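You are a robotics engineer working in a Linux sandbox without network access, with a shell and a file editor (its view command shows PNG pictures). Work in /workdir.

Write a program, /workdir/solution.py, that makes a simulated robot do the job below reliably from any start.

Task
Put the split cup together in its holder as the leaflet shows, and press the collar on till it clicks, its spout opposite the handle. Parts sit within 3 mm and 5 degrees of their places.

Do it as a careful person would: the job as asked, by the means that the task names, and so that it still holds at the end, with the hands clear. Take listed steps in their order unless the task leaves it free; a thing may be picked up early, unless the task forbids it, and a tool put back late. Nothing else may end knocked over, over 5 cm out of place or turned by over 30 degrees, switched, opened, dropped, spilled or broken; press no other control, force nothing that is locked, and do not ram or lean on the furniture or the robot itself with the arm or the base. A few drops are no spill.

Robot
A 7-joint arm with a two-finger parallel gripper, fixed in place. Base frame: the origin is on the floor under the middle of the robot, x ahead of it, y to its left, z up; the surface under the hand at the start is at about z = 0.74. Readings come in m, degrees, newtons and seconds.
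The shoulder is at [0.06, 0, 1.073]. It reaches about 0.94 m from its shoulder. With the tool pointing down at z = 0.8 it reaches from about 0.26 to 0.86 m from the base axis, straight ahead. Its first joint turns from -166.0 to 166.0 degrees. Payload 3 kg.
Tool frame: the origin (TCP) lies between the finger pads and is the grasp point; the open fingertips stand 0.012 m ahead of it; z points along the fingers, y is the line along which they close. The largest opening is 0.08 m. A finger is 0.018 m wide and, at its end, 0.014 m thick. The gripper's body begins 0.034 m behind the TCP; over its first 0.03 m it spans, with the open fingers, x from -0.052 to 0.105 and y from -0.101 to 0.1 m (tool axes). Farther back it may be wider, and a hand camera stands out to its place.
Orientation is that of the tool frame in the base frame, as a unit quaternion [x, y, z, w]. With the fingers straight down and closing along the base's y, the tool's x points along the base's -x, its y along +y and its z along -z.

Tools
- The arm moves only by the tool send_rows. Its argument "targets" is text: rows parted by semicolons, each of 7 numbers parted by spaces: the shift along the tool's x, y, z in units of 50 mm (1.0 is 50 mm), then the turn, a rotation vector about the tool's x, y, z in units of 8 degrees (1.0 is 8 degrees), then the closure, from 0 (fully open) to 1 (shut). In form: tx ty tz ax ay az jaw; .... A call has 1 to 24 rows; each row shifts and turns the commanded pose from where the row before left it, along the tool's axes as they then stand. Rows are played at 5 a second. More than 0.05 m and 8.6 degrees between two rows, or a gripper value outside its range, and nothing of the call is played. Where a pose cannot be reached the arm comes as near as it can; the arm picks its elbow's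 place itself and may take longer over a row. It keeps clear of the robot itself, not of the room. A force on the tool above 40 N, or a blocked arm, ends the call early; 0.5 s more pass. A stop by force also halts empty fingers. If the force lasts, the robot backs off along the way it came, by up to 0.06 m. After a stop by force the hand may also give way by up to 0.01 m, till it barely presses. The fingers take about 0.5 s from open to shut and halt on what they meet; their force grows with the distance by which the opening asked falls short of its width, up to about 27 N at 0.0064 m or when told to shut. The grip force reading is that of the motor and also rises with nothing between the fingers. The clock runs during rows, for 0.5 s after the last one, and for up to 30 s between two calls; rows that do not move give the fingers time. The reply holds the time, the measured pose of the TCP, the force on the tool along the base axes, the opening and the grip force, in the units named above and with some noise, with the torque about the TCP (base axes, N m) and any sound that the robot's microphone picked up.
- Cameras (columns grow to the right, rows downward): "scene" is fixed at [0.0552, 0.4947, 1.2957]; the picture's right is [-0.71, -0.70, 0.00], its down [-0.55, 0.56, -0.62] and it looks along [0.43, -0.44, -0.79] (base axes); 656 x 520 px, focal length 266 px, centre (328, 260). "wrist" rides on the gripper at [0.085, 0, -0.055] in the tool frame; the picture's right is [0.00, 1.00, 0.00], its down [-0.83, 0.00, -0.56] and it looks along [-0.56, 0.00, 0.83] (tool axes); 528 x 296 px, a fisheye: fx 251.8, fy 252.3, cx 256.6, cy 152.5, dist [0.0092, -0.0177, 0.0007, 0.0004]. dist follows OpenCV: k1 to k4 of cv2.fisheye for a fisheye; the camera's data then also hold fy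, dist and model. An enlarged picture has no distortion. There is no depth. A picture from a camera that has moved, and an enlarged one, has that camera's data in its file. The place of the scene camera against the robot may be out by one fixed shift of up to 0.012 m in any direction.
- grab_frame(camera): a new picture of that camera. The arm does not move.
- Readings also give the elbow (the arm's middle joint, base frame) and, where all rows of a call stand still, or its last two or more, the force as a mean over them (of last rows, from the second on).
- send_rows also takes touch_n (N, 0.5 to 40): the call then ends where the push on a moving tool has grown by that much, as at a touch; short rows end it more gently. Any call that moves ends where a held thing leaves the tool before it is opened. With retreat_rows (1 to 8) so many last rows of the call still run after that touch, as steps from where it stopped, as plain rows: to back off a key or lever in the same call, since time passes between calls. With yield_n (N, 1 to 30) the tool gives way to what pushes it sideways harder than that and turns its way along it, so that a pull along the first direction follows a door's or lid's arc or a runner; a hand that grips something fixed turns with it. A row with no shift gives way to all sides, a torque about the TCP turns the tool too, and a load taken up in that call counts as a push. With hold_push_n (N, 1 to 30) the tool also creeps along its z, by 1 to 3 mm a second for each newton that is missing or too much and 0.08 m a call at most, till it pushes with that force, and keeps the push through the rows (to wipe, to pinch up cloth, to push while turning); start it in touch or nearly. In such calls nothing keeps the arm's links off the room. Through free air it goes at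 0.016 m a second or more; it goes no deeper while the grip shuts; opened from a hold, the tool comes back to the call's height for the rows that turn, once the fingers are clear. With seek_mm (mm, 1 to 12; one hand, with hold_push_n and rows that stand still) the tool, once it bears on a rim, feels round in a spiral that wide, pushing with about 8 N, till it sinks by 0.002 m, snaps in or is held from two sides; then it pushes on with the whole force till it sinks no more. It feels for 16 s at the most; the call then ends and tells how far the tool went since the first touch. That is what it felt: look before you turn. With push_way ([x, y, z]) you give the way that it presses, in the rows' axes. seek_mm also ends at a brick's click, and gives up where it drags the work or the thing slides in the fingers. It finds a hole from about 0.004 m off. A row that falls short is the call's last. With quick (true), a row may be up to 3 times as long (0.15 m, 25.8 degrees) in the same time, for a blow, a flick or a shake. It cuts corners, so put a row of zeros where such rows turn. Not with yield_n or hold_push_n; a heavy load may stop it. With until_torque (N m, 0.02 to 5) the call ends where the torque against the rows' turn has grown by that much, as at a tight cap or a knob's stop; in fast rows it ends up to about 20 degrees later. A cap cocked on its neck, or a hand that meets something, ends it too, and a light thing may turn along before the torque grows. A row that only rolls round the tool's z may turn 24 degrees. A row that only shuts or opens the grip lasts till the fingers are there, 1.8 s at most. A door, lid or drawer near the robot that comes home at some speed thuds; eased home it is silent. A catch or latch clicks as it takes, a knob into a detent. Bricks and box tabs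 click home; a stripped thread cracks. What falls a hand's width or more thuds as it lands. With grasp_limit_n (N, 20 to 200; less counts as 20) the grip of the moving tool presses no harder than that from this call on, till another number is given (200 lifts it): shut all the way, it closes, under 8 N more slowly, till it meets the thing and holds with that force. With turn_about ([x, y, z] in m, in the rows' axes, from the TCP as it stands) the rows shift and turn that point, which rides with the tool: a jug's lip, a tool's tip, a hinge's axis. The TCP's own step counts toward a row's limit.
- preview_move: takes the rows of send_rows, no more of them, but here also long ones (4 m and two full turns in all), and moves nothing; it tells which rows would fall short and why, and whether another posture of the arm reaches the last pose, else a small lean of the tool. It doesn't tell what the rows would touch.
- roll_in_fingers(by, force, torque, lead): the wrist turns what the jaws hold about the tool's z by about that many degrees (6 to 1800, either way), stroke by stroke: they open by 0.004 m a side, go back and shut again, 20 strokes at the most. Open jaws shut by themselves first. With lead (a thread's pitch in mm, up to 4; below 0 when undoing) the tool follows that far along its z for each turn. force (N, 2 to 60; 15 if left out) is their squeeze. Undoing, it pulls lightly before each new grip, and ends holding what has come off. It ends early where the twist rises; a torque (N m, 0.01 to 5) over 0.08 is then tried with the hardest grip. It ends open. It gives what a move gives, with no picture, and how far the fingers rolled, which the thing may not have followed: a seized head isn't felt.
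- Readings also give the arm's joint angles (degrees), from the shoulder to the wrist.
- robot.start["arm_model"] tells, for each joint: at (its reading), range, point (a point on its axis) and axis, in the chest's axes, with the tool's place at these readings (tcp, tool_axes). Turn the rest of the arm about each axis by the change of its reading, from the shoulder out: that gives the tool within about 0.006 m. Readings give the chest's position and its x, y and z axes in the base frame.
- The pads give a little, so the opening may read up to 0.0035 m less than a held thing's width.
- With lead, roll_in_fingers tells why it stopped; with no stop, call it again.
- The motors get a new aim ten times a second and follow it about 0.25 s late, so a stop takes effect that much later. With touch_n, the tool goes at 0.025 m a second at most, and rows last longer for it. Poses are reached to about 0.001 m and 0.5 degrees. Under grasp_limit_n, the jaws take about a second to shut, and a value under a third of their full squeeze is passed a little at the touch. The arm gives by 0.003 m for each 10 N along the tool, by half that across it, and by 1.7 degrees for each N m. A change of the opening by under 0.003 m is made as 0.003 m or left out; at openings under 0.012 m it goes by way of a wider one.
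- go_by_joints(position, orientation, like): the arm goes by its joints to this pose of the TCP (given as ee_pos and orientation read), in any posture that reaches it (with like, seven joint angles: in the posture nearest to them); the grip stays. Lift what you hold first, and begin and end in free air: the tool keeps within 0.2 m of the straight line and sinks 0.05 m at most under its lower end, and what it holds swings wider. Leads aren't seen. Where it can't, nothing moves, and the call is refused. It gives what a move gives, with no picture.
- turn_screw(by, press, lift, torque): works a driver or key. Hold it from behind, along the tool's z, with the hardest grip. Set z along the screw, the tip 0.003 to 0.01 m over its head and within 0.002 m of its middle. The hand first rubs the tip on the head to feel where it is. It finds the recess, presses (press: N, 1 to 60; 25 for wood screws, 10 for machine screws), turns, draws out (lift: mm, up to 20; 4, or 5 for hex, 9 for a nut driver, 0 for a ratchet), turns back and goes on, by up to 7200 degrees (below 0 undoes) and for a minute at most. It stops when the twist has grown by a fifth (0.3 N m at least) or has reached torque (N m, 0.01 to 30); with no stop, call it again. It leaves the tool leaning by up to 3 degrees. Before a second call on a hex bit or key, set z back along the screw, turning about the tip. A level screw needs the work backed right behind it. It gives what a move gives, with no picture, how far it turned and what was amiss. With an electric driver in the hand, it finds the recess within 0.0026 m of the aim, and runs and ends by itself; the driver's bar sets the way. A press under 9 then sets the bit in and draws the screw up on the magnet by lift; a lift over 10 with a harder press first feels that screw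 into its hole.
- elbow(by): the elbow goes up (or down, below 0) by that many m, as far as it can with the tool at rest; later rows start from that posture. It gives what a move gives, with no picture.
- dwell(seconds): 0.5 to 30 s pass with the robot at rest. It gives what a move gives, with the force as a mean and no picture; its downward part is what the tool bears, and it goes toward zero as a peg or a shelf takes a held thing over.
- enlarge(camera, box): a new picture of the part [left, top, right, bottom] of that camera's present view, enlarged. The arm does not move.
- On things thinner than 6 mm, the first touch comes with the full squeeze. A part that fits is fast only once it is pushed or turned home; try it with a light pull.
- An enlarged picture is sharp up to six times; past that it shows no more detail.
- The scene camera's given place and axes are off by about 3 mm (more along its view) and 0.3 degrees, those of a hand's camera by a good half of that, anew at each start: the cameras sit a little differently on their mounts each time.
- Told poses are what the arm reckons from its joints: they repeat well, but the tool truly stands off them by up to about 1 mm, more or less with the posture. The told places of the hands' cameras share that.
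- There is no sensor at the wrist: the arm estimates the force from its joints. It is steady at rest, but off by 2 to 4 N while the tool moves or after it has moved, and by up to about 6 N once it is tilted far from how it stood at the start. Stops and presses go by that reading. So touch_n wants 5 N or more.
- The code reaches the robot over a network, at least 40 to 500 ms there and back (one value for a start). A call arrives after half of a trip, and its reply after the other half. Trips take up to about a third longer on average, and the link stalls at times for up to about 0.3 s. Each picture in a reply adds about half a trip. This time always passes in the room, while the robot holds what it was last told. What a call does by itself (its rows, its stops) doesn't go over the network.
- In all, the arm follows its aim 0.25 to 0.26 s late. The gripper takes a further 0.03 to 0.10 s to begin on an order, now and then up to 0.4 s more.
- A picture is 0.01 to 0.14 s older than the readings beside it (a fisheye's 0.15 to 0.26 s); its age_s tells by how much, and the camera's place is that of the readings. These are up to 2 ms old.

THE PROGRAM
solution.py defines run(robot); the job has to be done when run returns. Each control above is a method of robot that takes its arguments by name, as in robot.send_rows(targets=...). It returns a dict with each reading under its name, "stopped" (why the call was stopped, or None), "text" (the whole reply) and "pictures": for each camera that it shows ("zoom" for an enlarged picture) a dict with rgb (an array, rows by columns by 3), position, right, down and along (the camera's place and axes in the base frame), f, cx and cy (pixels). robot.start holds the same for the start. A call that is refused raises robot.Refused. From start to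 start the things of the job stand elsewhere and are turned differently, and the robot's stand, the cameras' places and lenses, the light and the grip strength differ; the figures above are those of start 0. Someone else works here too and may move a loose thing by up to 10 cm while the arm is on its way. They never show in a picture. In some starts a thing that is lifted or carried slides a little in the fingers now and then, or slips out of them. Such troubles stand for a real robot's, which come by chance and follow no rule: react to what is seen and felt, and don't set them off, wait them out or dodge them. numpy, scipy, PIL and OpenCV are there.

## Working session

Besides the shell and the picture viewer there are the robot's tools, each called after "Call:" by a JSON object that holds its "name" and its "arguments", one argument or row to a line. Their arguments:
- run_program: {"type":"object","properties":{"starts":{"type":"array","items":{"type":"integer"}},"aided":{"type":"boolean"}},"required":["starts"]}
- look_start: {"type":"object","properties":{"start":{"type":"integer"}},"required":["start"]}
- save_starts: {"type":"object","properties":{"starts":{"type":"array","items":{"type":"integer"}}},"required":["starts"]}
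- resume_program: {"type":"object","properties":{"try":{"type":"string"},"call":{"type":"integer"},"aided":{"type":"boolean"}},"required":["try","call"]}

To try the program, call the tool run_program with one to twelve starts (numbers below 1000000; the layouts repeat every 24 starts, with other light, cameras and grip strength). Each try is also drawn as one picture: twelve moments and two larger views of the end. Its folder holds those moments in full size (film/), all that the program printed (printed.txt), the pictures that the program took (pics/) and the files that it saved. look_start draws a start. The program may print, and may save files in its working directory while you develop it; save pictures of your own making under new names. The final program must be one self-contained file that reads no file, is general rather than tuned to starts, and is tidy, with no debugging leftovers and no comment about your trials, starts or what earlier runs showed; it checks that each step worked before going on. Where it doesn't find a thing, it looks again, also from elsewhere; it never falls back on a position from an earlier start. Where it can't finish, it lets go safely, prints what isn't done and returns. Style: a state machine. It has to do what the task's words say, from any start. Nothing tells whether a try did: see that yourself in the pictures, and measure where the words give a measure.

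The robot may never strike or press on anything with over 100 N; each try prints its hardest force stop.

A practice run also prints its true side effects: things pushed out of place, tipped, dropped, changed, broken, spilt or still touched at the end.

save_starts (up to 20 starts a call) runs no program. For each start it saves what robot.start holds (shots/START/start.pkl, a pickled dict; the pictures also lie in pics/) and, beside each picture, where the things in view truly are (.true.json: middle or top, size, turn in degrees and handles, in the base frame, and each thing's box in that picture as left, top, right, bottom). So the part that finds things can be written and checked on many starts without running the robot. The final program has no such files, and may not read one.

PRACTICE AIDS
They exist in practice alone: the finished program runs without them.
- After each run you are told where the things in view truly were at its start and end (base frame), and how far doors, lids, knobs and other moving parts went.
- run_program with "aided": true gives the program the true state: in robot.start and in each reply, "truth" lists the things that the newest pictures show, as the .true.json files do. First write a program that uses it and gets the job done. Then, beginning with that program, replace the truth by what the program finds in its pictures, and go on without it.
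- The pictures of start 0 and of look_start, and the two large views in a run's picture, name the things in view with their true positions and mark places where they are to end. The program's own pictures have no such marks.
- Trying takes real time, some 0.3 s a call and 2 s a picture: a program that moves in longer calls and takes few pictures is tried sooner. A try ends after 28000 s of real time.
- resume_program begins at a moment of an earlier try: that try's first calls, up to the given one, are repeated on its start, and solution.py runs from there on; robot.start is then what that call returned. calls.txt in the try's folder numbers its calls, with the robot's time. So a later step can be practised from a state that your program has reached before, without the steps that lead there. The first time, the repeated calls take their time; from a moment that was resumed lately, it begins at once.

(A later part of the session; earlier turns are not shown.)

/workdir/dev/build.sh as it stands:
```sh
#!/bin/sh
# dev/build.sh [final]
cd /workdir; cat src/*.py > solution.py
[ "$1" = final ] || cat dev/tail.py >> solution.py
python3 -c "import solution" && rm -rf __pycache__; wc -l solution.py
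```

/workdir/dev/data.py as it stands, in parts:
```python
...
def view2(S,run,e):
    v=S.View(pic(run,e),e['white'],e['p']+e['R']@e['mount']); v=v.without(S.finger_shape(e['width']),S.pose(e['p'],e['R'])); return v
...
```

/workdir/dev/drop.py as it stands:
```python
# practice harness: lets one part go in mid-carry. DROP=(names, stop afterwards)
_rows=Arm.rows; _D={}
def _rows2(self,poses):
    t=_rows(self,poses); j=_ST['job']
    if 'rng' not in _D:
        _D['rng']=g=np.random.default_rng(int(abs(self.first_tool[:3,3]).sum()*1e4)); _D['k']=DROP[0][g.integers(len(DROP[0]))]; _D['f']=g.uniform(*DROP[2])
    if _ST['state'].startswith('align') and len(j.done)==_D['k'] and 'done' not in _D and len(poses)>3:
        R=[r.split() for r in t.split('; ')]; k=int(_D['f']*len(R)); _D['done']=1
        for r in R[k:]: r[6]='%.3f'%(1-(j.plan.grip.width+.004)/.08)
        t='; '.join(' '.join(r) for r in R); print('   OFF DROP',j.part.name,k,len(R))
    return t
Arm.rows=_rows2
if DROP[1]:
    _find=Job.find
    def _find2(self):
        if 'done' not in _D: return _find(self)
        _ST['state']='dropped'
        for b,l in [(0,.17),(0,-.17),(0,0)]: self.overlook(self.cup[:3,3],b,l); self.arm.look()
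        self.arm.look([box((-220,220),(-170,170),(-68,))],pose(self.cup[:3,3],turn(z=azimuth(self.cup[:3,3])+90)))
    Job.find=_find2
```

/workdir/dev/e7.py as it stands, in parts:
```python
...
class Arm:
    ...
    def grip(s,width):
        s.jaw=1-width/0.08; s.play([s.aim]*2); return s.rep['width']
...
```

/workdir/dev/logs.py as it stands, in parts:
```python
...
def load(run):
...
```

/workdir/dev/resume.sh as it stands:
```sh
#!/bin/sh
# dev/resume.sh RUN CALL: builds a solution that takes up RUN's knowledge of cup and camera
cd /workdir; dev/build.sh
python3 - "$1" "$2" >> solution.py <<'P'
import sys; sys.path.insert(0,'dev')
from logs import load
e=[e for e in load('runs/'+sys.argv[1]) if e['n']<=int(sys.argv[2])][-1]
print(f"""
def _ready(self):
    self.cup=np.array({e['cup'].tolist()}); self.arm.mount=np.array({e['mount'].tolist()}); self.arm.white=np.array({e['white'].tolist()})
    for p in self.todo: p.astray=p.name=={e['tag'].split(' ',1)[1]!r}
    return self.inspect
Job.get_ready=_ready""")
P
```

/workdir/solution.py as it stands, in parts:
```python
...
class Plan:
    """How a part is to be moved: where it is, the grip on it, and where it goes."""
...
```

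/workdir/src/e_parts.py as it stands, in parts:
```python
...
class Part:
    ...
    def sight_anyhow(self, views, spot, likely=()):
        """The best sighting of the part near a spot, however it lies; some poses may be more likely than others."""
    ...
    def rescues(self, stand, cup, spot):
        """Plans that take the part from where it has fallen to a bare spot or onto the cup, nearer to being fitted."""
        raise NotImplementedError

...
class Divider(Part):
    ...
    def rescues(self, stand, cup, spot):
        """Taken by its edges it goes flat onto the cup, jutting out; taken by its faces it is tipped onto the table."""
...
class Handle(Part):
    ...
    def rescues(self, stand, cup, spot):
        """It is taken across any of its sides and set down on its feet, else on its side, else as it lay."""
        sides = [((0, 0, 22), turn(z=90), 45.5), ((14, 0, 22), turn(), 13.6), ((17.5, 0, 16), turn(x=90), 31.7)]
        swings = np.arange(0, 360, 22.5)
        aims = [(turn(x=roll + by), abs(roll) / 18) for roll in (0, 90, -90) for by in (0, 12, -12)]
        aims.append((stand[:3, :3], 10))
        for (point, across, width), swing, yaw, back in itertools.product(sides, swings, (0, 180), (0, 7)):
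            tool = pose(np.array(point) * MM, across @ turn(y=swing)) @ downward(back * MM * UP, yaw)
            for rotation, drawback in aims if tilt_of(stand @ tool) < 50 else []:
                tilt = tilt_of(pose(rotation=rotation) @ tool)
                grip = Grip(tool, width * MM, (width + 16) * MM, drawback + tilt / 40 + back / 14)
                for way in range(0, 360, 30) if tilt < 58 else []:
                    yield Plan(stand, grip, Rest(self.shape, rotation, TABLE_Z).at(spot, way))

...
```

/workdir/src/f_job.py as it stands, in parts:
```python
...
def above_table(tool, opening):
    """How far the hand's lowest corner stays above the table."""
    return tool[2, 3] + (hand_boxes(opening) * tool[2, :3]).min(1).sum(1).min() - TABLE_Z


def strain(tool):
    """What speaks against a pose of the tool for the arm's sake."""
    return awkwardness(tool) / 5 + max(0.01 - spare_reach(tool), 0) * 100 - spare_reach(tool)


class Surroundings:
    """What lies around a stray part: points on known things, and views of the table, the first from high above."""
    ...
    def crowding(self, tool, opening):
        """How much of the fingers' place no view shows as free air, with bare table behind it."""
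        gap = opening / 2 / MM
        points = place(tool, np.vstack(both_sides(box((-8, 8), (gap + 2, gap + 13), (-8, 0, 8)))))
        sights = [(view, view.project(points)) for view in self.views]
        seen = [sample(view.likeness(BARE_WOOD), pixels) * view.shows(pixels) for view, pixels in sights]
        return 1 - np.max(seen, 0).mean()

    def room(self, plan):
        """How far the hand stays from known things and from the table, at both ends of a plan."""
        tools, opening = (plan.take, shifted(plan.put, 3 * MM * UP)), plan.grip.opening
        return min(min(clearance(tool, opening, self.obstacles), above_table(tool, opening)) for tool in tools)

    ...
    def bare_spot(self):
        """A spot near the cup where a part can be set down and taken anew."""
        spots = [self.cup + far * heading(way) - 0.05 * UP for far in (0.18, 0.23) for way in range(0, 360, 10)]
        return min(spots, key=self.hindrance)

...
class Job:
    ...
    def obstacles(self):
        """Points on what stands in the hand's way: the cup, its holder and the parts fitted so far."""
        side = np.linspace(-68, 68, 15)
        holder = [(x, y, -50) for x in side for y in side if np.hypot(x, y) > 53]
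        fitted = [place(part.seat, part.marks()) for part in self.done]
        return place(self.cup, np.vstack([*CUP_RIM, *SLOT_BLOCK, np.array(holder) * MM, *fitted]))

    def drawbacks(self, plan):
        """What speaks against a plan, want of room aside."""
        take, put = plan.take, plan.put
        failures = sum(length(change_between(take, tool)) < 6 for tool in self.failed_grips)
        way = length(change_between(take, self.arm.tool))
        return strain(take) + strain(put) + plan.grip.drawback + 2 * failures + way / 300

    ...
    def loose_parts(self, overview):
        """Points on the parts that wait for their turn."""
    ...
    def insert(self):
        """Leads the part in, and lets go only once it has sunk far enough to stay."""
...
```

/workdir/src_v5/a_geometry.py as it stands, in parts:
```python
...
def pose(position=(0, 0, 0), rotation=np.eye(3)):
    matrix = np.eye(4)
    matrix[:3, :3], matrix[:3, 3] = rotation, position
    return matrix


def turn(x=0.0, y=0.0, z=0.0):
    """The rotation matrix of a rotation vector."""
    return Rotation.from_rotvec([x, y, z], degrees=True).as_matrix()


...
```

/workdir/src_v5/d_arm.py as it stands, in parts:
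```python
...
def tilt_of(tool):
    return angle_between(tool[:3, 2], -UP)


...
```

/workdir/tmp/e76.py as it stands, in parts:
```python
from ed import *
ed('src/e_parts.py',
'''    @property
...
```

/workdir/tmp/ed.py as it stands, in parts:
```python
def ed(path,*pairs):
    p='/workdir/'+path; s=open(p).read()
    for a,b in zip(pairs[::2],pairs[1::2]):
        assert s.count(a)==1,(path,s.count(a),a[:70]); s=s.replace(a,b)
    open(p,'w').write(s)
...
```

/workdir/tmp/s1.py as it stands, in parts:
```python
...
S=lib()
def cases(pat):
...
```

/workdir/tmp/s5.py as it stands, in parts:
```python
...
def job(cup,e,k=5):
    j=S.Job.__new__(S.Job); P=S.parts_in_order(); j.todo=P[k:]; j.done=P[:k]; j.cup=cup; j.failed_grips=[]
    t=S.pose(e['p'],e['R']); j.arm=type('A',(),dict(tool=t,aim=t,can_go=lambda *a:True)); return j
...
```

```bash
cd /workdir; cat > tmp/e77.py <<'EOF'
from ed import *
ed('src/e_parts.py',
'''        sides = [((0, 0, 22), turn(z=90), 45.5), ((14, 0, 22), turn(), 13.6), ((17.5, 0, 16), turn(x=90), 31.7)]
''','''        sides = [((0, 0, 22), turn(z=90), 45.5), ((14, 0, 22), turn(), 13.6), ((0, 0, 26), turn(), 13.6),
                 ((17.5, 0, 16), turn(x=90), 31.7), ((-17, 0, 16), turn(x=90), 32)]
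''')
EOF
cd tmp && python3 e77.py; cd ..; cat tmp/s5.py | head -40; grep grab_frame runs/061_start320/calls.txt | sed -n 12,20p
```

```text
import sys; sys.path.insert(0,'tmp')
from s1 import *
def job(cup,e,k=5):
    j=S.Job.__new__(S.Job); P=S.parts_in_order(); j.todo=P[k:]; j.done=P[:k]; j.cup=cup; j.failed_grips=[]
    t=S.pose(e['p'],e['R']); j.arm=type('A',(),dict(tool=t,aim=t,can_go=lambda *a:True)); return j
if __name__=='__main__':
  for run,es,sp,part in [c for i,c in enumerate(cases(sys.argv[1])) if i in eval(sys.argv[2])]:
    L=load(run); ov=[e for e in L if e['n']<es[0]['n'] and e['cam']=='wrist'][-1]
    V=[view2(S,run,e) for e in es]; O=view2(S,run,ov); j=job(es[0]['cup'],es[-1])
    t=time.time(); j.sighting=part.sight_anyhow(V,sp); t1=time.time(); lp=j.loose_parts(O); t2=time.time()
    print(run,desc(j.sighting),[np.round(p.mean(0)*1000).tolist() for p in lp])
    j.around=S.Surroundings(np.vstack([j.obstacles(),*lp]),[O,*V],j.sighting,j.cup); r=j.size_up(); p=j.plan; t3=time.time()
    print('  ',r.__name__,np.round(p.grip.pose[:3,3]*1000),p.grip.width,'tilt',round(S.tilt_of(p.tool)),round(S.tilt_of(p.goal@p.grip.pose)),'room',round(j.around.room(p)*1000,1),'crowd',round(j.around.crowding(p.tool,p.grip.opening),2),np.round(p.goal[:3,3]*1000),'up',round(S.angle_between(S.UP,p.goal[:3,2])),t3-t2)
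174 279.0 s grab_frame
191 318.1 s grab_frame
206 354.7 s grab_frame
229 411.8 s grab_frame
252 463.7 s grab_frame
275 517.3 s grab_frame
298 567.4 s grab_frame
322 621.5 s grab_frame
346 676.5 s grab_frame
```

```bash
cd /workdir; dev/resume.sh 061_start320 206; timeout 500 python3 tmp/s5.py 061_start320 "[0,1,2,3,4]"
```

```text
1697 solution.py
runs/061_start320 t91 n138 [393. 685. 761.] up-yaw 6 0.73 [[342.0, 725.0, 750.0]]
   salvage [-22.  -5.  16.] 0.032 tilt 4 45 room 0.4 crowd 0.09 [259. 574. 748.] up 90 2.2414801120758057
runs/061_start320 t92 n138 [393. 686. 760.] up-yaw 7 0.68 [[342.0, 726.0, 750.0]]
   salvage [-22.  -5.  16.] 0.032 tilt 4 45 room 0.4 crowd 0.07 [259. 574. 748.] up 90 2.2733161449432373
runs/061_start320 t88 n159 [390. 674. 754.] up-yaw -137 0.27 [[342.0, 725.0, 750.0]]
   salvage [-17.   0.  16.] 0.032 tilt 21 0 room -1.0 crowd 0.0 [259. 574. 748.] up 90 2.88376522064209
runs/061_start320 t90 n90 [245. 583. 763.] up-yaw 130 0.94 [[342.0, 726.0, 750.0]]
   salvage [-17.   0.  16.] 0.032 tilt 0 0 room 22.3 crowd 0.0 [240. 567. 763.] up 90 2.0373806953430176
runs/061_start320 t90 n90 [246. 582. 762.] up-yaw 70 0.86 [[342.0, 725.0, 750.0]]
   salvage [-17.   0.  16.] 0.032 tilt 0 0 room 16.5 crowd 0.0 [242. 598. 763.] up 90 2.0022902488708496
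```

```bash
cd /workdir; cat > tmp/s14.py <<'EOF'
import sys; sys.path.insert(0,'tmp')
from s5 import *
for run,es,sp,part in [c for i,c in enumerate(cases('061_start320')) if i in (3,4)]:
    L=load(run); ov=[e for e in L if e['n']<es[0]['n'] and e['cam']=='wrist'][-1]
    V=[view2(S,run,e) for e in es]; O=view2(S,run,ov); j=job(es[0]['cup'],es[-1])
    j.sighting=part.sight_anyhow(V,sp); A=S.Surroundings(np.vstack([j.obstacles(),*j.loose_parts(O)]),[O,*V],j.sighting,j.cup)
    print(np.round(j.sighting.pose[:3,:3],2)[2])
    P=[p for p in part.rescues(j.sighting.pose,j.cup,A.bare_spot()) if p.grip.drawback<10]
    rows=[(j.drawbacks(p)+S.tilt_of(p.take)/20+10*A.crowding(p.take,p.grip.opening)+1500*max(-.002-A.room(p),0),p) for p in P]
    rows.sort(key=lambda r:r[0]); seen=set()
    for c,p in rows:
        k=(tuple(np.round(p.grip.pose[:3,3]*1000)),p.grip.width)
        if k in seen: continue
        seen.add(k); print('  %.1f'%c,np.round(p.grip.pose[:3,3]*1000),p.grip.width,'db %.1f'%p.grip.drawback,'tilt %.0f %.0f'%(S.tilt_of(p.take),S.tilt_of(p.put)),'strain %.1f %.1f'%(S.strain(p.take),S.strain(p.put)),'crowd %.2f room %.1f'%(A.crowding(p.take,p.grip.opening),A.room(p)*1000),'tab %.1f %.1f'%(S.above_table(p.take,p.grip.opening)*1000,S.above_table(p.put,p.grip.opening)*1000))
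        if len(seen)>4: break
EOF
python3 tmp/s14.py
```

```text
[-1.    0.    0.01]
  14.3 [-22.   5.  16.] 0.032 db 6.6 tilt 45 45 strain -0.3 -0.3 crowd 0.00 room -5.6 tab -5.6 -2.6
  18.9 [-22.  -5.  16.] 0.032 db 6.6 tilt 45 45 strain -0.0 -0.3 crowd 0.00 room -8.6 tab -6.0 -2.6
  21.3 [-17.   0.  16.] 0.032 db 6.1 tilt 45 45 strain -0.3 -0.3 crowd 0.00 room -10.6 tab -10.6 -7.6
  25.5 [-5.  0. 31.] 0.0136 db 1.6 tilt 45 45 strain -0.1 -0.3 crowd 0.00 room -16.3 tab 12.1 -19.3
  31.5 [ 9.  0. 27.] 0.0136 db 1.6 tilt 45 45 strain -0.1 -0.3 crowd 0.00 room -20.3 tab -2.0 -23.3
[-1.    0.   -0.01]
  15.1 [-22.   5.  16.] 0.032 db 6.6 tilt 45 45 strain -0.2 -0.3 crowd 0.00 room -6.0 tab -6.0 -2.6
  16.0 [-22.  -5.  16.] 0.032 db 6.6 tilt 45 45 strain -0.2 -0.3 crowd 0.00 room -6.7 tab -6.7 -2.6
  22.0 [-17.   0.  16.] 0.032 db 6.1 tilt 45 45 strain -0.2 -0.3 crowd 0.00 room -10.9 tab -10.9 -7.6
  26.7 [-5.  0. 31.] 0.0136 db 1.6 tilt 45 45 strain 1.1 -0.3 crowd 0.00 room -16.3 tab 11.3 -19.3
  32.5 [ 9.  0. 27.] 0.0136 db 1.6 tilt 45 45 strain 0.9 -0.3 crowd 0.00 room -20.3 tab -2.7 -23.3
```

```bash
cd /workdir; cat > tmp/e78.py <<'EOF'
from ed import *
ed('src/e_parts.py',
'''        aims.append((stand[:3, :3], 10))
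''','''        aims += [(turn(y=25), 1), (turn(y=-25), 1), (stand[:3, :3], 10)]
''')
EOF
cd tmp && python3 e78.py; cd ..; dev/resume.sh 061_start320 229; timeout 500 python3 tmp/s5.py 061_start320 "[0,3,4]"
```

```text
1697 solution.py
runs/061_start320 t91 n138 [393. 685. 761.] up-yaw 6 0.73 [[342.0, 725.0, 750.0]]
   salvage [-22.  -5.  16.] 0.032 tilt 4 45 room 0.4 crowd 0.09 [259. 574. 748.] up 90 2.3503901958465576
runs/061_start320 t90 n90 [245. 583. 763.] up-yaw 130 0.94 [[342.0, 726.0, 750.0]]
   salvage [ 0.  0. 26.] 0.0136 tilt 45 20 room 1.6 crowd 0.01 [242. 576. 749.] up 25 2.2019503116607666
runs/061_start320 t90 n90 [246. 582. 762.] up-yaw 70 0.86 [[342.0, 725.0, 750.0]]
   salvage [-6.  0. 29.] 0.0136 tilt 23 42 room -3.1 crowd 0.0 [242. 576. 749.] up 25 2.178114175796509
```

Call:
{"name": "resume_program", "arguments": {
  "try": "061_start320",
  "call": 229
}}

```text
start 320: the program ran to its end; ended at 606 s after 104 calls; force stops 0; side effects: none; picture: runs/062_start320/film.png
truly, at the start (base frame, m): short divider middle [-0.009, 0.803, 0.775], turned -4.0 degrees; medium divider middle [-0.017, 0.707, 0.775], turned -4.0 degrees; long divider middle [-0.007, 0.835, 0.775], turned -4.0 degrees; medium divider middle [-0.012, 0.771, 0.775], turned -4.0 degrees; short divider middle [-0.014, 0.739, 0.775], turned -4.0 degrees; slide-in handle middle [0.35, 0.597, 0.756], turned -129.0 degrees; spout collar middle [0.34, 0.723, 0.752], turned -3.0 degrees
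truly, at the end (base frame, m): short divider middle [0.154, 0.772, 0.779], turned 3.0 degrees; medium divider middle [0.155, 0.755, 0.779], turned 3.0 degrees; long divider middle [0.155, 0.738, 0.779], turned 3.0 degrees; medium divider middle [0.156, 0.72, 0.779], turned 3.0 degrees; short divider middle [0.157, 0.703, 0.779], turned 3.0 degrees; slide-in handle middle [0.232, 0.741, 0.782], turned 3.0 degrees; spout collar middle [0.151, 0.737, 0.812], turned 2.0 degrees; split cup body middle [0.159, 0.738, 0.777], turned 3.0 degrees; slotted block middle [-0.011, 0.781, 0.751], turned -4.0 degrees; split cup leaflet middle [0.13, 1.007, 0.873], turned 1.0 degrees
Done: the dividers and the handle are in their seats, and the collar has clicked. END t606 calls 104
```

```bash
cd /workdir
cp -r src src_v6; dev/build.sh && (echo "DROP=([5],False,(0.1,0.95))"; cat dev/drop.py) >> solution.py; python3 -c "import solution"; rm -rf __pycache__
```

```text
1697 solution.py
```

Call:
{"name": "run_program", "arguments": {
  "starts": [11,12,15,18,19,22]
}}

```text
start 11: the program ran to its end; ended at 370 s after 223 calls; force stops 0; side effects: none; picture: runs/063_start11/film.png
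truly, at the start (base frame, m): short divider middle [0.345, 0.526, 0.775], turned -10.0 degrees; medium divider middle [0.329, 0.431, 0.775], turned -10.0 degrees; long divider middle [0.351, 0.557, 0.775], turned -10.0 degrees; medium divider middle [0.34, 0.494, 0.775], turned -10.0 degrees; short divider middle [0.335, 0.463, 0.775], turned -10.0 degrees; slide-in handle middle [0.571, 0.271, 0.756], turned -83.0 degrees; spout collar middle [0.688, 0.353, 0.752], turned 135.0 degrees; split cup body middle [0.528, 0.444, 0.777], turned -45.0 degrees; slotted block middle [0.34, 0.494, 0.751], turned -10.0 degrees
truly, at the end (base frame, m): short divider middle [0.501, 0.423, 0.779], turned 136.0 degrees; medium divider middle [0.537, 0.459, 0.779], turned 136.0 degrees; long divider middle [0.525, 0.448, 0.779], turned 136.0 degrees; medium divider middle [0.513, 0.435, 0.779], turned 136.0 degrees; short divider middle [0.548, 0.472, 0.779], turned 136.0 degrees; slide-in handle middle [0.58, 0.394, 0.782], turned -44.0 degrees; spout collar middle [0.522, 0.45, 0.812], turned -45.0 degrees; split cup body middle [0.528, 0.444, 0.777], turned -44.0 degrees; slotted block middle [0.34, 0.495, 0.751], turned -9.0 degrees; split cup leaflet middle [0.75, 0.63, 0.873], turned -55.0 degrees
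Done: the dividers and the handle are in their seats, and the collar has clicked. END t369 calls 223

start 12: the program ran to its end; ended at 444 s after 241 calls; force stops 0; side effects: none; picture: runs/063_start12/film.png
truly, at the start (base frame, m): short divider middle [0.118, 0.65, 0.775], turned 2.0 degrees; medium divider middle [0.121, 0.554, 0.775], turned 2.0 degrees; long divider middle [0.117, 0.682, 0.775], turned 2.0 degrees; medium divider middle [0.119, 0.618, 0.775], turned 2.0 degrees; short divider middle [0.12, 0.586, 0.775], turned 2.0 degrees; slide-in handle middle [0.286, 0.488, 0.756], turned 20.0 degrees; spout collar middle [0.442, 0.605, 0.752], turned -4.0 degrees; slotted block middle [0.119, 0.618, 0.751], turned 2.0 degrees; split cup body middle [0.259, 0.637, 0.777], turned 0.0 degrees; pouring strainer middle [-0.145, 0.477, 0.757], turned 0.0 degrees
truly, at the end (base frame, m): short divider middle [0.255, 0.604, 0.779], turned -180.0 degrees; medium divider middle [0.255, 0.654, 0.779], turned -179.0 degrees; long divider middle [0.255, 0.638, 0.779], turned -180.0 degrees; medium divider middle [0.256, 0.621, 0.779], turned -179.0 degrees; short divider middle [0.256, 0.671, 0.779], turned -180.0 degrees; slide-in handle middle [0.332, 0.639, 0.782], turned 1.0 degrees; spout collar middle [0.251, 0.638, 0.812], turned 0.0 degrees; split cup body middle [0.259, 0.638, 0.777], turned 1.0 degrees; slotted block middle [0.119, 0.619, 0.751], turned 2.0 degrees; split cup leaflet middle [0.225, 0.908, 0.873], turned 13.0 degrees
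Done: the dividers and the handle are in their seats, and the collar has clicked. END t443 calls 241

start 15: the program ran to its end; ended at 546 s after 316 calls; force stops 0; side effects: none; picture: runs/063_start15/film.png
truly, at the start (base frame, m): short divider middle [0.532, 0.595, 0.775], turned -8.0 degrees; medium divider middle [0.52, 0.5, 0.775], turned -8.0 degrees; long divider middle [0.536, 0.627, 0.775], turned -8.0 degrees; medium divider middle [0.528, 0.564, 0.775], turned -8.0 degrees; short divider middle [0.524, 0.532, 0.775], turned -8.0 degrees; slide-in handle middle [0.705, 0.483, 0.756], turned 159.0 degrees; spout collar middle [0.682, 0.2, 0.752], turned -39.0 degrees; split cup body middle [0.634, 0.408, 0.777], turned -45.0 degrees
truly, at the end (base frame, m): short divider middle [0.655, 0.436, 0.779], turned 135.0 degrees; medium divider middle [0.643, 0.423, 0.779], turned 135.0 degrees; long divider middle [0.631, 0.412, 0.779], turned 135.0 degrees; medium divider middle [0.619, 0.4, 0.779], turned 135.0 degrees; short divider middle [0.608, 0.387, 0.779], turned 135.0 degrees; slide-in handle middle [0.686, 0.357, 0.782], turned -45.0 degrees; spout collar middle [0.629, 0.414, 0.812], turned -45.0 degrees; split cup body middle [0.634, 0.408, 0.777], turned -45.0 degrees; slotted block middle [0.528, 0.564, 0.751], turned -7.0 degrees; split cup leaflet middle [0.828, 0.57, 0.873], turned -42.0 degrees
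Done: the dividers and the handle are in their seats, and the collar has clicked. END t546 calls 316

start 18: the program ran to its end; ended at 506 s after 291 calls; force stops 0; side effects: none; picture: runs/063_start18/film.png
truly, at the start (base frame, m): short divider middle [0.428, 0.51, 0.775], turned -15.0 degrees; medium divider middle [0.404, 0.417, 0.775], turned -15.0 degrees; long divider middle [0.437, 0.541, 0.775], turned -15.0 degrees; medium divider middle [0.42, 0.479, 0.775], turned -15.0 degrees; short divider middle [0.412, 0.448, 0.775], turned -15.0 degrees; slide-in handle middle [0.501, 0.218, 0.756], turned 145.0 degrees; spout collar middle [0.728, 0.251, 0.752], turned -94.0 degrees; slotted block middle [0.42, 0.479, 0.751], turned -15.0 degrees; split cup body middle [0.598, 0.373, 0.777], turned -45.0 degrees; pouring strainer middle [0.199, 0.546, 0.757], turned -45.0 degrees
truly, at the end (base frame, m): short divider middle [0.619, 0.4, 0.779], turned 135.0 degrees; medium divider middle [0.608, 0.388, 0.779], turned 135.0 degrees; long divider middle [0.595, 0.376, 0.779], turned 135.0 degrees; medium divider middle [0.583, 0.364, 0.779], turned 135.0 degrees; short divider middle [0.572, 0.352, 0.779], turned 135.0 degrees; slide-in handle middle [0.65, 0.322, 0.782], turned -45.0 degrees; spout collar middle [0.593, 0.379, 0.812], turned -45.0 degrees; split cup body middle [0.598, 0.373, 0.777], turned -45.0 degrees; slotted block middle [0.42, 0.479, 0.751], turned -15.0 degrees; split cup leaflet middle [0.807, 0.531, 0.873], turned -39.0 degrees
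Done: the dividers and the handle are in their seats, and the collar has clicked. END t506 calls 291

start 19: the program ran to its end; ended at 387 s after 229 calls; force stops 0; side effects: none; picture: runs/063_start19/film.png
truly, at the start (base frame, m): short divider middle [0.435, 0.555, 0.775], turned -34.0 degrees; medium divider middle [0.382, 0.475, 0.775], turned -34.0 degrees; long divider middle [0.452, 0.582, 0.775], turned -34.0 degrees; medium divider middle [0.417, 0.529, 0.775], turned -34.0 degrees; short divider middle [0.399, 0.502, 0.775], turned -34.0 degrees; slide-in handle middle [0.528, 0.128, 0.756], turned -60.0 degrees; spout collar middle [0.672, 0.242, 0.752], turned 77.0 degrees; split cup body middle [0.528, 0.373, 0.777], turned -45.0 degrees
truly, at the end (base frame, m): short divider middle [0.549, 0.401, 0.779], turned 135.0 degrees; medium divider middle [0.536, 0.389, 0.779], turned 135.0 degrees; long divider middle [0.524, 0.377, 0.779], turned 135.0 degrees; medium divider middle [0.513, 0.364, 0.779], turned 135.0 degrees; short divider middle [0.501, 0.353, 0.779], turned 135.0 degrees; slide-in handle middle [0.579, 0.322, 0.782], turned -45.0 degrees; spout collar middle [0.522, 0.379, 0.812], turned -46.0 degrees; split cup body middle [0.528, 0.374, 0.777], turned -45.0 degrees; slotted block middle [0.417, 0.529, 0.751], turned -34.0 degrees; split cup leaflet middle [0.71, 0.588, 0.873], turned -38.0 degrees
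Done: the dividers and the handle are in their seats, and the collar has clicked. END t387 calls 229

start 22: the program ran to its end; ended at 352 s after 187 calls; force stops 0; side effects: none; picture: runs/063_start22/film.png
truly, at the start (base frame, m): short divider middle [0.382, 0.447, 0.775], turned -21.0 degrees; medium divider middle [0.349, 0.357, 0.775], turned -21.0 degrees; long divider middle [0.394, 0.477, 0.775], turned -21.0 degrees; medium divider middle [0.371, 0.417, 0.775], turned -21.0 degrees; short divider middle [0.36, 0.387, 0.775], turned -21.0 degrees; slide-in handle middle [0.468, 0.209, 0.756], turned -5.0 degrees; spout collar middle [0.633, 0.244, 0.752], turned 60.0 degrees; pouring strainer middle [0.129, 0.546, 0.757], turned -45.0 degrees; slotted block middle [0.371, 0.417, 0.751], turned -21.0 degrees
truly, at the end (base frame, m): short divider middle [0.502, 0.352, 0.779], turned 134.0 degrees; medium divider middle [0.537, 0.388, 0.779], turned 134.0 degrees; long divider middle [0.526, 0.376, 0.779], turned 134.0 degrees; medium divider middle [0.513, 0.364, 0.779], turned 134.0 degrees; short divider middle [0.55, 0.399, 0.779], turned 134.0 degrees; slide-in handle middle [0.579, 0.321, 0.782], turned -46.0 degrees; spout collar middle [0.522, 0.379, 0.812], turned -46.0 degrees; split cup body middle [0.528, 0.373, 0.777], turned -46.0 degrees; slotted block middle [0.371, 0.416, 0.751], turned -21.0 degrees; split cup leaflet middle [0.744, 0.549, 0.873], turned -31.0 degrees
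Done: the dividers and the handle are in their seats, and the collar has clicked. END t352 calls 187
```

```bash
cd /workdir
dev/build.sh final; grep -nE "open\(|pickle|truth|DROP|start [0-9]|trial[s ]|layout" solution.py; grep -n "print" solution.py; grep -n "#" solution.py | grep -v "# ----" | cut -c1-150; md5sum solution.py; cp solution.py tmp/final_064.py
```

```text
1636 solution.py
497:        trials = guesses + stride * random.normal(0, np.repeat([0.008, 0.25], 3), guesses.shape)
498:        trial_scores = merit(trials)
500:        guesses[better], scores[better] = trials[better], trial_scores[better]
440:    """The middles (pixels) of the patches of a colour that aren't printed on white paper, with some table around."""
1623:        print("Done: the dividers and the handle are in their seats, and the collar has clicked.")
1632:        print("Not done:", ", ".join(part.name for part in self.todo))
126:# A part's frame lies in the middle of its foot; x runs the way that the cup's x does when it is fitted.
134:# The cup's frame lies in the middle of its rim, x toward the handle's slot.
151:# Colours as (hue, its tolerance, least saturation, most saturation), with the white put right.
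307:            # A long straight edge counts for little more than a short one.
630:            # Rows are steps from the last aim, so what is known of that aim is kept true to the readings.
698:    pose: np.ndarray        # of the tool, in the part's frame
699:    width: float            # of the part there
700:    opening: float          # of the fingers around it
743:    held_shape: list        # what shows of it in its colour between the fingers
744:    least_area: float       # of its patch in a picture,
745:    least_stray_area: float  # and of one that is worth a close look after a slip
746:    rest: Rest              # as it is laid out
747:    grips: list             # by which it can be fitted
750:    least_overlap: float    # with the fingers, for it to be carried on
751:    mouth: np.ndarray       # the point of it that enters first
752:    travel: float           # from entering to its seat
753:    least_depth: float      # before it may be let go
754:    play: float             # with which it enters
755:    grip_spread: tuple      # of its pose: as it is gripped,
756:    held_spread: tuple      # as it is carried,
757:    slid_spread: tuple      # and after sliding in the fingers
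758:    lookalikes: list        # turns about its middle that change its look but little
759:    alike = (0,)            # yaws that leave it the same
760:    twists = (0,)           # yaws by which it may slide round in the fingers
761:    astray = False          # whether it may lie anyhow, after a slip
1073:    # Azimuth, distance from the shoulder's axis, height and yaw: off the mast, over the shoulder and to the front.
1087:        self.home = False       # whether the part has been felt or heard to reach its seat
1460:            # It can only be got at once the dividers that still stand in the block are out of the hand's way.
c9705d81b11a90d3e3d4300ebd89e835  solution.py
```

Call:
{"name": "run_program", "arguments": {
  "starts": [181,182,183,184,185,186,187,188,189,190,191,192]
}}

```text
start 181: the program ran to its end; ended at 348 s after 198 calls; force stops 0; side effects: none; picture: runs/064_start181/film.png
truly, at the start (base frame, m): short divider middle [0.046, 0.707, 0.775], turned -35.0 degrees; medium divider middle [-0.009, 0.629, 0.775], turned -35.0 degrees; long divider middle [0.064, 0.734, 0.775], turned -35.0 degrees; medium divider middle [0.027, 0.681, 0.775], turned -35.0 degrees; short divider middle [0.009, 0.655, 0.775], turned -35.0 degrees; slide-in handle middle [0.373, 0.599, 0.756], turned 9.0 degrees; spout collar middle [0.38, 0.712, 0.752], turned -2.0 degrees
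truly, at the end (base frame, m): short divider middle [0.205, 0.771, 0.779], turned 0.0 degrees; medium divider middle [0.205, 0.755, 0.779], turned 0.0 degrees; long divider middle [0.205, 0.737, 0.779], turned 0.0 degrees; medium divider middle [0.205, 0.721, 0.779], turned 0.0 degrees; short divider middle [0.206, 0.704, 0.779], turned 0.0 degrees; slide-in handle middle [0.282, 0.738, 0.782], turned 0.0 degrees; spout collar middle [0.201, 0.738, 0.812], turned -1.0 degrees; split cup body middle [0.209, 0.738, 0.777], turned 0.0 degrees; slotted block middle [0.027, 0.681, 0.751], turned -35.0 degrees; split cup leaflet middle [0.163, 0.996, 0.873], turned 5.0 degrees
Done: the dividers and the handle are in their seats, and the collar has clicked.

start 182: the program ran to its end; ended at 351 s after 226 calls; force stops 0; side effects: none; picture: runs/064_start182/film.png
truly, at the start (base frame, m): short divider middle [0.413, 0.507, 0.775], turned -35.0 degrees; medium divider middle [0.359, 0.428, 0.775], turned -35.0 degrees; long divider middle [0.432, 0.533, 0.775], turned -35.0 degrees; medium divider middle [0.395, 0.481, 0.775], turned -35.0 degrees; short divider middle [0.377, 0.454, 0.775], turned -35.0 degrees; slide-in handle middle [0.341, 0.303, 0.756], turned -21.0 degrees; spout collar middle [0.614, 0.205, 0.752], turned 178.0 degrees; split cup body middle [0.528, 0.373, 0.777], turned -45.0 degrees
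truly, at the end (base frame, m): short divider middle [0.549, 0.4, 0.779], turned 134.0 degrees; medium divider middle [0.537, 0.388, 0.779], turned 135.0 degrees; long divider middle [0.524, 0.376, 0.779], turned 135.0 degrees; medium divider middle [0.513, 0.365, 0.779], turned 135.0 degrees; short divider middle [0.501, 0.353, 0.779], turned 135.0 degrees; slide-in handle middle [0.579, 0.322, 0.782], turned -45.0 degrees; spout collar middle [0.522, 0.379, 0.812], turned -45.0 degrees; split cup body middle [0.528, 0.374, 0.777], turned -45.0 degrees; slotted block middle [0.395, 0.48, 0.751], turned -34.0 degrees; split cup leaflet middle [0.703, 0.573, 0.873], turned -50.0 degrees
Done: the dividers and the handle are in their seats, and the collar has clicked.

start 183: the program ran to its end; ended at 295 s after 198 calls; force stops 0; side effects: none; picture: runs/064_start183/film.png
truly, at the start (base frame, m): short divider middle [0.532, 0.596, 0.775], turned -8.0 degrees; medium divider middle [0.52, 0.5, 0.775], turned -8.0 degrees; long divider middle [0.536, 0.627, 0.775], turned -8.0 degrees; medium divider middle [0.528, 0.564, 0.775], turned -8.0 degrees; short divider middle [0.524, 0.532, 0.775], turned -8.0 degrees; slide-in handle middle [0.705, 0.483, 0.756], turned 159.0 degrees; spout collar middle [0.681, 0.2, 0.752], turned -39.0 degrees; pouring strainer middle [0.235, 0.581, 0.757], turned -45.0 degrees
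truly, at the end (base frame, m): short divider middle [0.655, 0.436, 0.779], turned 135.0 degrees; medium divider middle [0.643, 0.424, 0.779], turned 135.0 degrees; long divider middle [0.631, 0.412, 0.779], turned 134.0 degrees; medium divider middle [0.619, 0.399, 0.779], turned 134.0 degrees; short divider middle [0.607, 0.388, 0.779], turned 134.0 degrees; slide-in handle middle [0.685, 0.357, 0.782], turned -46.0 degrees; spout collar middle [0.628, 0.415, 0.812], turned -45.0 degrees; split cup body middle [0.634, 0.409, 0.777], turned -46.0 degrees; slotted block middle [0.528, 0.563, 0.751], turned -8.0 degrees; split cup leaflet middle [0.827, 0.57, 0.873], turned -42.0 degrees
Done: the dividers and the handle are in their seats, and the collar has clicked.

start 184: the program ran to its end; ended at 333 s after 227 calls; force stops 0; side effects: none; picture: runs/064_start184/film.png
truly, at the start (base frame, m): short divider middle [0.797, 0.129, 0.775], turned -96.0 degrees; medium divider middle [0.702, 0.139, 0.775], turned -96.0 degrees; long divider middle [0.829, 0.125, 0.775], turned -96.0 degrees; medium divider middle [0.765, 0.132, 0.775], turned -96.0 degrees; short divider middle [0.733, 0.135, 0.775], turned -96.0 degrees; slide-in handle middle [0.603, 0.112, 0.756], turned 52.0 degrees; spout collar middle [0.883, -0.226, 0.752], turned 66.0 degrees; slotted block middle [0.765, 0.132, 0.751], turned -96.0 degrees
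truly, at the end (base frame, m): short divider middle [0.753, -0.055, 0.779], turned -91.0 degrees; medium divider middle [0.804, -0.056, 0.779], turned -91.0 degrees; long divider middle [0.787, -0.055, 0.779], turned -91.0 degrees; medium divider middle [0.77, -0.055, 0.779], turned -91.0 degrees; short divider middle [0.821, -0.056, 0.779], turned -91.0 degrees; slide-in handle middle [0.787, -0.132, 0.782], turned -91.0 degrees; spout collar middle [0.787, -0.051, 0.812], turned -90.0 degrees; split cup body middle [0.787, -0.06, 0.777], turned -91.0 degrees; slotted block middle [0.765, 0.132, 0.751], turned -96.0 degrees; split cup leaflet middle [1.085, -0.062, 0.873], turned -93.0 degrees
Done: the dividers and the handle are in their seats, and the collar has clicked.

start 185: the program ran to its end; ended at 295 s after 200 calls; force stops 0; side effects: none; picture: runs/064_start185/film.png
truly, at the start (base frame, m): short divider middle [0.375, 0.523, 0.775], turned -46.0 degrees; medium divider middle [0.306, 0.456, 0.775], turned -46.0 degrees; long divider middle [0.398, 0.545, 0.775], turned -46.0 degrees; medium divider middle [0.352, 0.501, 0.775], turned -46.0 degrees; short divider middle [0.329, 0.478, 0.775], turned -46.0 degrees; slide-in handle middle [0.539, 0.519, 0.756], turned 96.0 degrees; spout collar middle [0.606, 0.3, 0.752], turned -104.0 degrees; split cup body middle [0.492, 0.408, 0.777], turned -45.0 degrees; slotted block middle [0.352, 0.501, 0.751], turned -46.0 degrees; split cup leaflet middle [0.7, 0.62, 0.873], turned -37.0 degrees; pouring strainer middle [0.093, 0.581, 0.757], turned -45.0 degrees
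truly, at the end (base frame, m): short divider middle [0.514, 0.436, 0.779], turned -45.0 degrees; medium divider middle [0.502, 0.424, 0.779], turned -45.0 degrees; long divider middle [0.49, 0.412, 0.779], turned -45.0 degrees; medium divider middle [0.478, 0.4, 0.779], turned -45.0 degrees; short divider middle [0.466, 0.388, 0.779], turned -45.0 degrees; slide-in handle middle [0.544, 0.358, 0.782], turned -45.0 degrees; spout collar middle [0.487, 0.415, 0.812], turned -45.0 degrees; split cup body middle [0.493, 0.409, 0.777], turned -45.0 degrees; slotted block middle [0.351, 0.5, 0.751], turned -46.0 degrees; split cup leaflet middle [0.7, 0.62, 0.873], turned -37.0 degrees
Done: the dividers and the handle are in their seats, and the collar has clicked.

start 186: the program ran to its end; ended at 296 s after 202 calls; force stops 0; side effects: none; picture: runs/064_start186/film.png
truly, at the start (base frame, m): short divider middle [0.429, 0.51, 0.775], turned -15.0 degrees; medium divider middle [0.404, 0.417, 0.775], turned -15.0 degrees; long divider middle [0.437, 0.541, 0.775], turned -15.0 degrees; medium divider middle [0.42, 0.479, 0.775], turned -15.0 degrees; short divider middle [0.412, 0.448, 0.775], turned -15.0 degrees; slide-in handle middle [0.501, 0.218, 0.756], turned 145.0 degrees; spout collar middle [0.728, 0.251, 0.752], turned -94.0 degrees; split cup body middle [0.598, 0.373, 0.777], turned -45.0 degrees
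truly, at the end (base frame, m): short divider middle [0.62, 0.4, 0.779], turned 134.0 degrees; medium divider middle [0.608, 0.388, 0.779], turned 134.0 degrees; long divider middle [0.596, 0.377, 0.779], turned 135.0 degrees; medium divider middle [0.585, 0.364, 0.779], turned 135.0 degrees; short divider middle [0.572, 0.353, 0.779], turned 135.0 degrees; slide-in handle middle [0.65, 0.322, 0.782], turned -45.0 degrees; spout collar middle [0.593, 0.379, 0.812], turned -46.0 degrees; split cup body middle [0.599, 0.374, 0.777], turned -45.0 degrees; slotted block middle [0.42, 0.479, 0.751], turned -15.0 degrees; split cup leaflet middle [0.807, 0.531, 0.873], turned -39.0 degrees
Done: the dividers and the handle are in their seats, and the collar has clicked.

start 187: the program ran to its end; ended at 339 s after 212 calls; force stops 0; side effects: none; picture: runs/064_start187/film.png
truly, at the start (base frame, m): short divider middle [0.435, 0.555, 0.775], turned -34.0 degrees; medium divider middle [0.382, 0.475, 0.775], turned -34.0 degrees; long divider middle [0.452, 0.582, 0.775], turned -34.0 degrees; medium divider middle [0.417, 0.529, 0.775], turned -34.0 degrees; short divider middle [0.399, 0.502, 0.775], turned -34.0 degrees; slide-in handle middle [0.528, 0.128, 0.756], turned -60.0 degrees; spout collar middle [0.672, 0.242, 0.752], turned 77.0 degrees; slotted block middle [0.417, 0.529, 0.751], turned -34.0 degrees; split cup body middle [0.528, 0.373, 0.777], turned -45.0 degrees; pouring strainer middle [0.129, 0.546, 0.757], turned -45.0 degrees; drip tray middle [0.252, 0.67, 0.747], turned -45.0 degrees
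truly, at the end (base frame, m): short divider middle [0.501, 0.352, 0.779], turned 135.0 degrees; medium divider middle [0.537, 0.388, 0.779], turned 135.0 degrees; long divider middle [0.526, 0.376, 0.779], turned 135.0 degrees; medium divider middle [0.513, 0.364, 0.779], turned 135.0 degrees; short divider middle [0.55, 0.4, 0.779], turned 135.0 degrees; slide-in handle middle [0.579, 0.322, 0.782], turned -45.0 degrees; spout collar middle [0.522, 0.379, 0.812], turned -45.0 degrees; split cup body middle [0.528, 0.373, 0.777], turned -45.0 degrees; slotted block middle [0.417, 0.529, 0.751], turned -34.0 degrees; split cup leaflet middle [0.71, 0.588, 0.873], turned -38.0 degrees
Done: the dividers and the handle are in their seats, and the collar has clicked.

start 188: the program ran to its end; ended at 328 s after 220 calls; force stops 0; side effects: none; picture: runs/064_start188/film.png
truly, at the start (base frame, m): short divider middle [-0.006, 0.709, 0.775], turned 6.0 degrees; medium divider middle [0.005, 0.613, 0.775], turned 6.0 degrees; long divider middle [-0.01, 0.741, 0.775], turned 6.0 degrees; medium divider middle [-0.003, 0.677, 0.775], turned 6.0 degrees; short divider middle [0.001, 0.645, 0.775], turned 6.0 degrees; slide-in handle middle [0.183, 0.516, 0.756], turned 23.0 degrees; spout collar middle [0.323, 0.69, 0.752], turned 166.0 degrees; split cup body middle [0.159, 0.687, 0.777], turned 0.0 degrees
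truly, at the end (base frame, m): short divider middle [0.155, 0.721, 0.779], turned 179.0 degrees; medium divider middle [0.155, 0.704, 0.779], turned 179.0 degrees; long divider middle [0.155, 0.687, 0.779], turned 180.0 degrees; medium divider middle [0.154, 0.67, 0.779], turned 179.0 degrees; short divider middle [0.155, 0.654, 0.779], turned 179.0 degrees; slide-in handle middle [0.232, 0.687, 0.782], turned -1.0 degrees; spout collar middle [0.151, 0.688, 0.812], turned -1.0 degrees; split cup body middle [0.159, 0.687, 0.777], turned -1.0 degrees; slotted block middle [-0.002, 0.676, 0.751], turned 6.0 degrees; split cup leaflet middle [0.172, 0.963, 0.873], turned 14.0 degrees
Done: the dividers and the handle are in their seats, and the collar has clicked.

start 189: the program ran to its end; ended at 342 s after 196 calls; force stops 0; side effects: none; picture: runs/064_start189/film.png
truly, at the start (base frame, m): short divider middle [0.403, 0.579, 0.775], turned -43.0 degrees; medium divider middle [0.337, 0.51, 0.775], turned -43.0 degrees; long divider middle [0.425, 0.603, 0.775], turned -43.0 degrees; medium divider middle [0.381, 0.556, 0.775], turned -43.0 degrees; short divider middle [0.359, 0.533, 0.775], turned -43.0 degrees; slide-in handle middle [0.375, 0.36, 0.756], turned -123.0 degrees; spout collar middle [0.66, 0.295, 0.752], turned -150.0 degrees; split cup body middle [0.492, 0.408, 0.777], turned -45.0 degrees; slotted block middle [0.381, 0.556, 0.751], turned -43.0 degrees; split cup leaflet middle [0.675, 0.604, 0.873], turned -53.0 degrees
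truly, at the end (base frame, m): short divider middle [0.514, 0.436, 0.779], turned -46.0 degrees; medium divider middle [0.502, 0.424, 0.779], turned -45.0 degrees; long divider middle [0.49, 0.411, 0.779], turned -45.0 degrees; medium divider middle [0.478, 0.4, 0.779], turned -45.0 degrees; short divider middle [0.465, 0.388, 0.779], turned -46.0 degrees; slide-in handle middle [0.544, 0.357, 0.782], turned -45.0 degrees; spout collar middle [0.487, 0.415, 0.812], turned -45.0 degrees; split cup body middle [0.493, 0.409, 0.777], turned -45.0 degrees; slotted block middle [0.382, 0.557, 0.751], turned -43.0 degrees; split cup leaflet middle [0.675, 0.604, 0.873], turned -53.0 degrees
Done: the dividers and the handle are in their seats, and the collar has clicked.

start 190: the program ran to its end; ended at 372 s after 191 calls; force stops 0; side effects: none; picture: runs/064_start190/film.png
truly, at the start (base frame, m): short divider middle [0.382, 0.447, 0.775], turned -21.0 degrees; medium divider middle [0.349, 0.357, 0.775], turned -21.0 degrees; long divider middle [0.394, 0.477, 0.775], turned -21.0 degrees; medium divider middle [0.371, 0.417, 0.775], turned -21.0 degrees; short divider middle [0.36, 0.387, 0.775], turned -21.0 degrees; slide-in handle middle [0.468, 0.209, 0.756], turned -5.0 degrees; spout collar middle [0.633, 0.244, 0.752], turned 60.0 degrees; split cup body middle [0.528, 0.373, 0.777], turned -45.0 degrees; slotted block middle [0.371, 0.417, 0.751], turned -21.0 degrees
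truly, at the end (base frame, m): short divider middle [0.548, 0.401, 0.779], turned 136.0 degrees; medium divider middle [0.537, 0.388, 0.779], turned 136.0 degrees; long divider middle [0.525, 0.376, 0.779], turned 136.0 degrees; medium divider middle [0.513, 0.365, 0.779], turned 136.0 degrees; short divider middle [0.502, 0.352, 0.779], turned 136.0 degrees; slide-in handle middle [0.581, 0.324, 0.782], turned -44.0 degrees; spout collar middle [0.522, 0.379, 0.812], turned -44.0 degrees; split cup body middle [0.528, 0.374, 0.777], turned -44.0 degrees; slotted block middle [0.371, 0.417, 0.751], turned -21.0 degrees; split cup leaflet middle [0.744, 0.549, 0.873], turned -31.0 degrees
Done: the dividers and the handle are in their seats, and the collar has clicked.

start 191: the program ran to its end; ended at 336 s after 195 calls; force stops 0; side effects: none; picture: runs/064_start191/film.png
truly, at the start (base frame, m): short divider middle [0.019, 0.709, 0.775], turned 29.0 degrees; medium divider middle [0.065, 0.624, 0.775], turned 29.0 degrees; long divider middle [0.004, 0.737, 0.775], turned 29.0 degrees; medium divider middle [0.035, 0.681, 0.775], turned 29.0 degrees; short divider middle [0.05, 0.653, 0.775], turned 29.0 degrees; slide-in handle middle [0.393, 0.503, 0.756], turned -64.0 degrees; spout collar middle [0.376, 0.697, 0.752], turned -161.0 degrees; pouring strainer middle [-0.195, 0.477, 0.757], turned 0.0 degrees; slotted block middle [0.035, 0.681, 0.751], turned 29.0 degrees; drip tray middle [-0.195, 0.652, 0.747], turned 0.0 degrees; split cup body middle [0.209, 0.637, 0.777], turned 0.0 degrees
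truly, at the end (base frame, m): short divider middle [0.205, 0.672, 0.779], turned 179.0 degrees; medium divider middle [0.206, 0.654, 0.779], turned 179.0 degrees; long divider middle [0.205, 0.638, 0.779], turned 179.0 degrees; medium divider middle [0.205, 0.621, 0.779], turned 179.0 degrees; short divider middle [0.204, 0.603, 0.779], turned 179.0 degrees; slide-in handle middle [0.282, 0.637, 0.782], turned -1.0 degrees; spout collar middle [0.201, 0.638, 0.812], turned 0.0 degrees; split cup body middle [0.209, 0.637, 0.777], turned -1.0 degrees; slotted block middle [0.034, 0.682, 0.751], turned 28.0 degrees; split cup leaflet middle [0.184, 0.934, 0.873], turned -5.0 degrees
Done: the dividers and the handle are in their seats, and the collar has clicked.

start 192: the program ran to its end; ended at 292 s after 197 calls; force stops 0; side effects: none; picture: runs/064_start192/film.png
truly, at the start (base frame, m): short divider middle [0.355, 0.499, 0.775], turned -53.0 degrees; medium divider middle [0.279, 0.44, 0.775], turned -53.0 degrees; long divider middle [0.381, 0.518, 0.775], turned -53.0 degrees; medium divider middle [0.33, 0.479, 0.775], turned -53.0 degrees; short divider middle [0.304, 0.46, 0.775], turned -53.0 degrees; slide-in handle middle [0.503, 0.245, 0.756], turned -30.0 degrees; spout collar middle [0.593, 0.287, 0.752], turned -47.0 degrees; split cup body middle [0.457, 0.373, 0.777], turned -45.0 degrees; slotted block middle [0.33, 0.479, 0.751], turned -53.0 degrees; split cup leaflet middle [0.648, 0.547, 0.873], turned -39.0 degrees
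truly, at the end (base frame, m): short divider middle [0.478, 0.401, 0.779], turned -44.0 degrees; medium divider middle [0.466, 0.389, 0.779], turned -44.0 degrees; long divider middle [0.455, 0.376, 0.779], turned -44.0 degrees; medium divider middle [0.442, 0.365, 0.779], turned -44.0 degrees; short divider middle [0.431, 0.352, 0.779], turned -44.0 degrees; slide-in handle middle [0.509, 0.323, 0.782], turned -44.0 degrees; spout collar middle [0.451, 0.379, 0.812], turned -45.0 degrees; split cup body middle [0.457, 0.374, 0.777], turned -44.0 degrees; slotted block middle [0.331, 0.48, 0.751], turned -53.0 degrees; split cup leaflet middle [0.648, 0.547, 0.873], turned -39.0 degrees
Done: the dividers and the handle are in their seats, and the collar has clicked.
```

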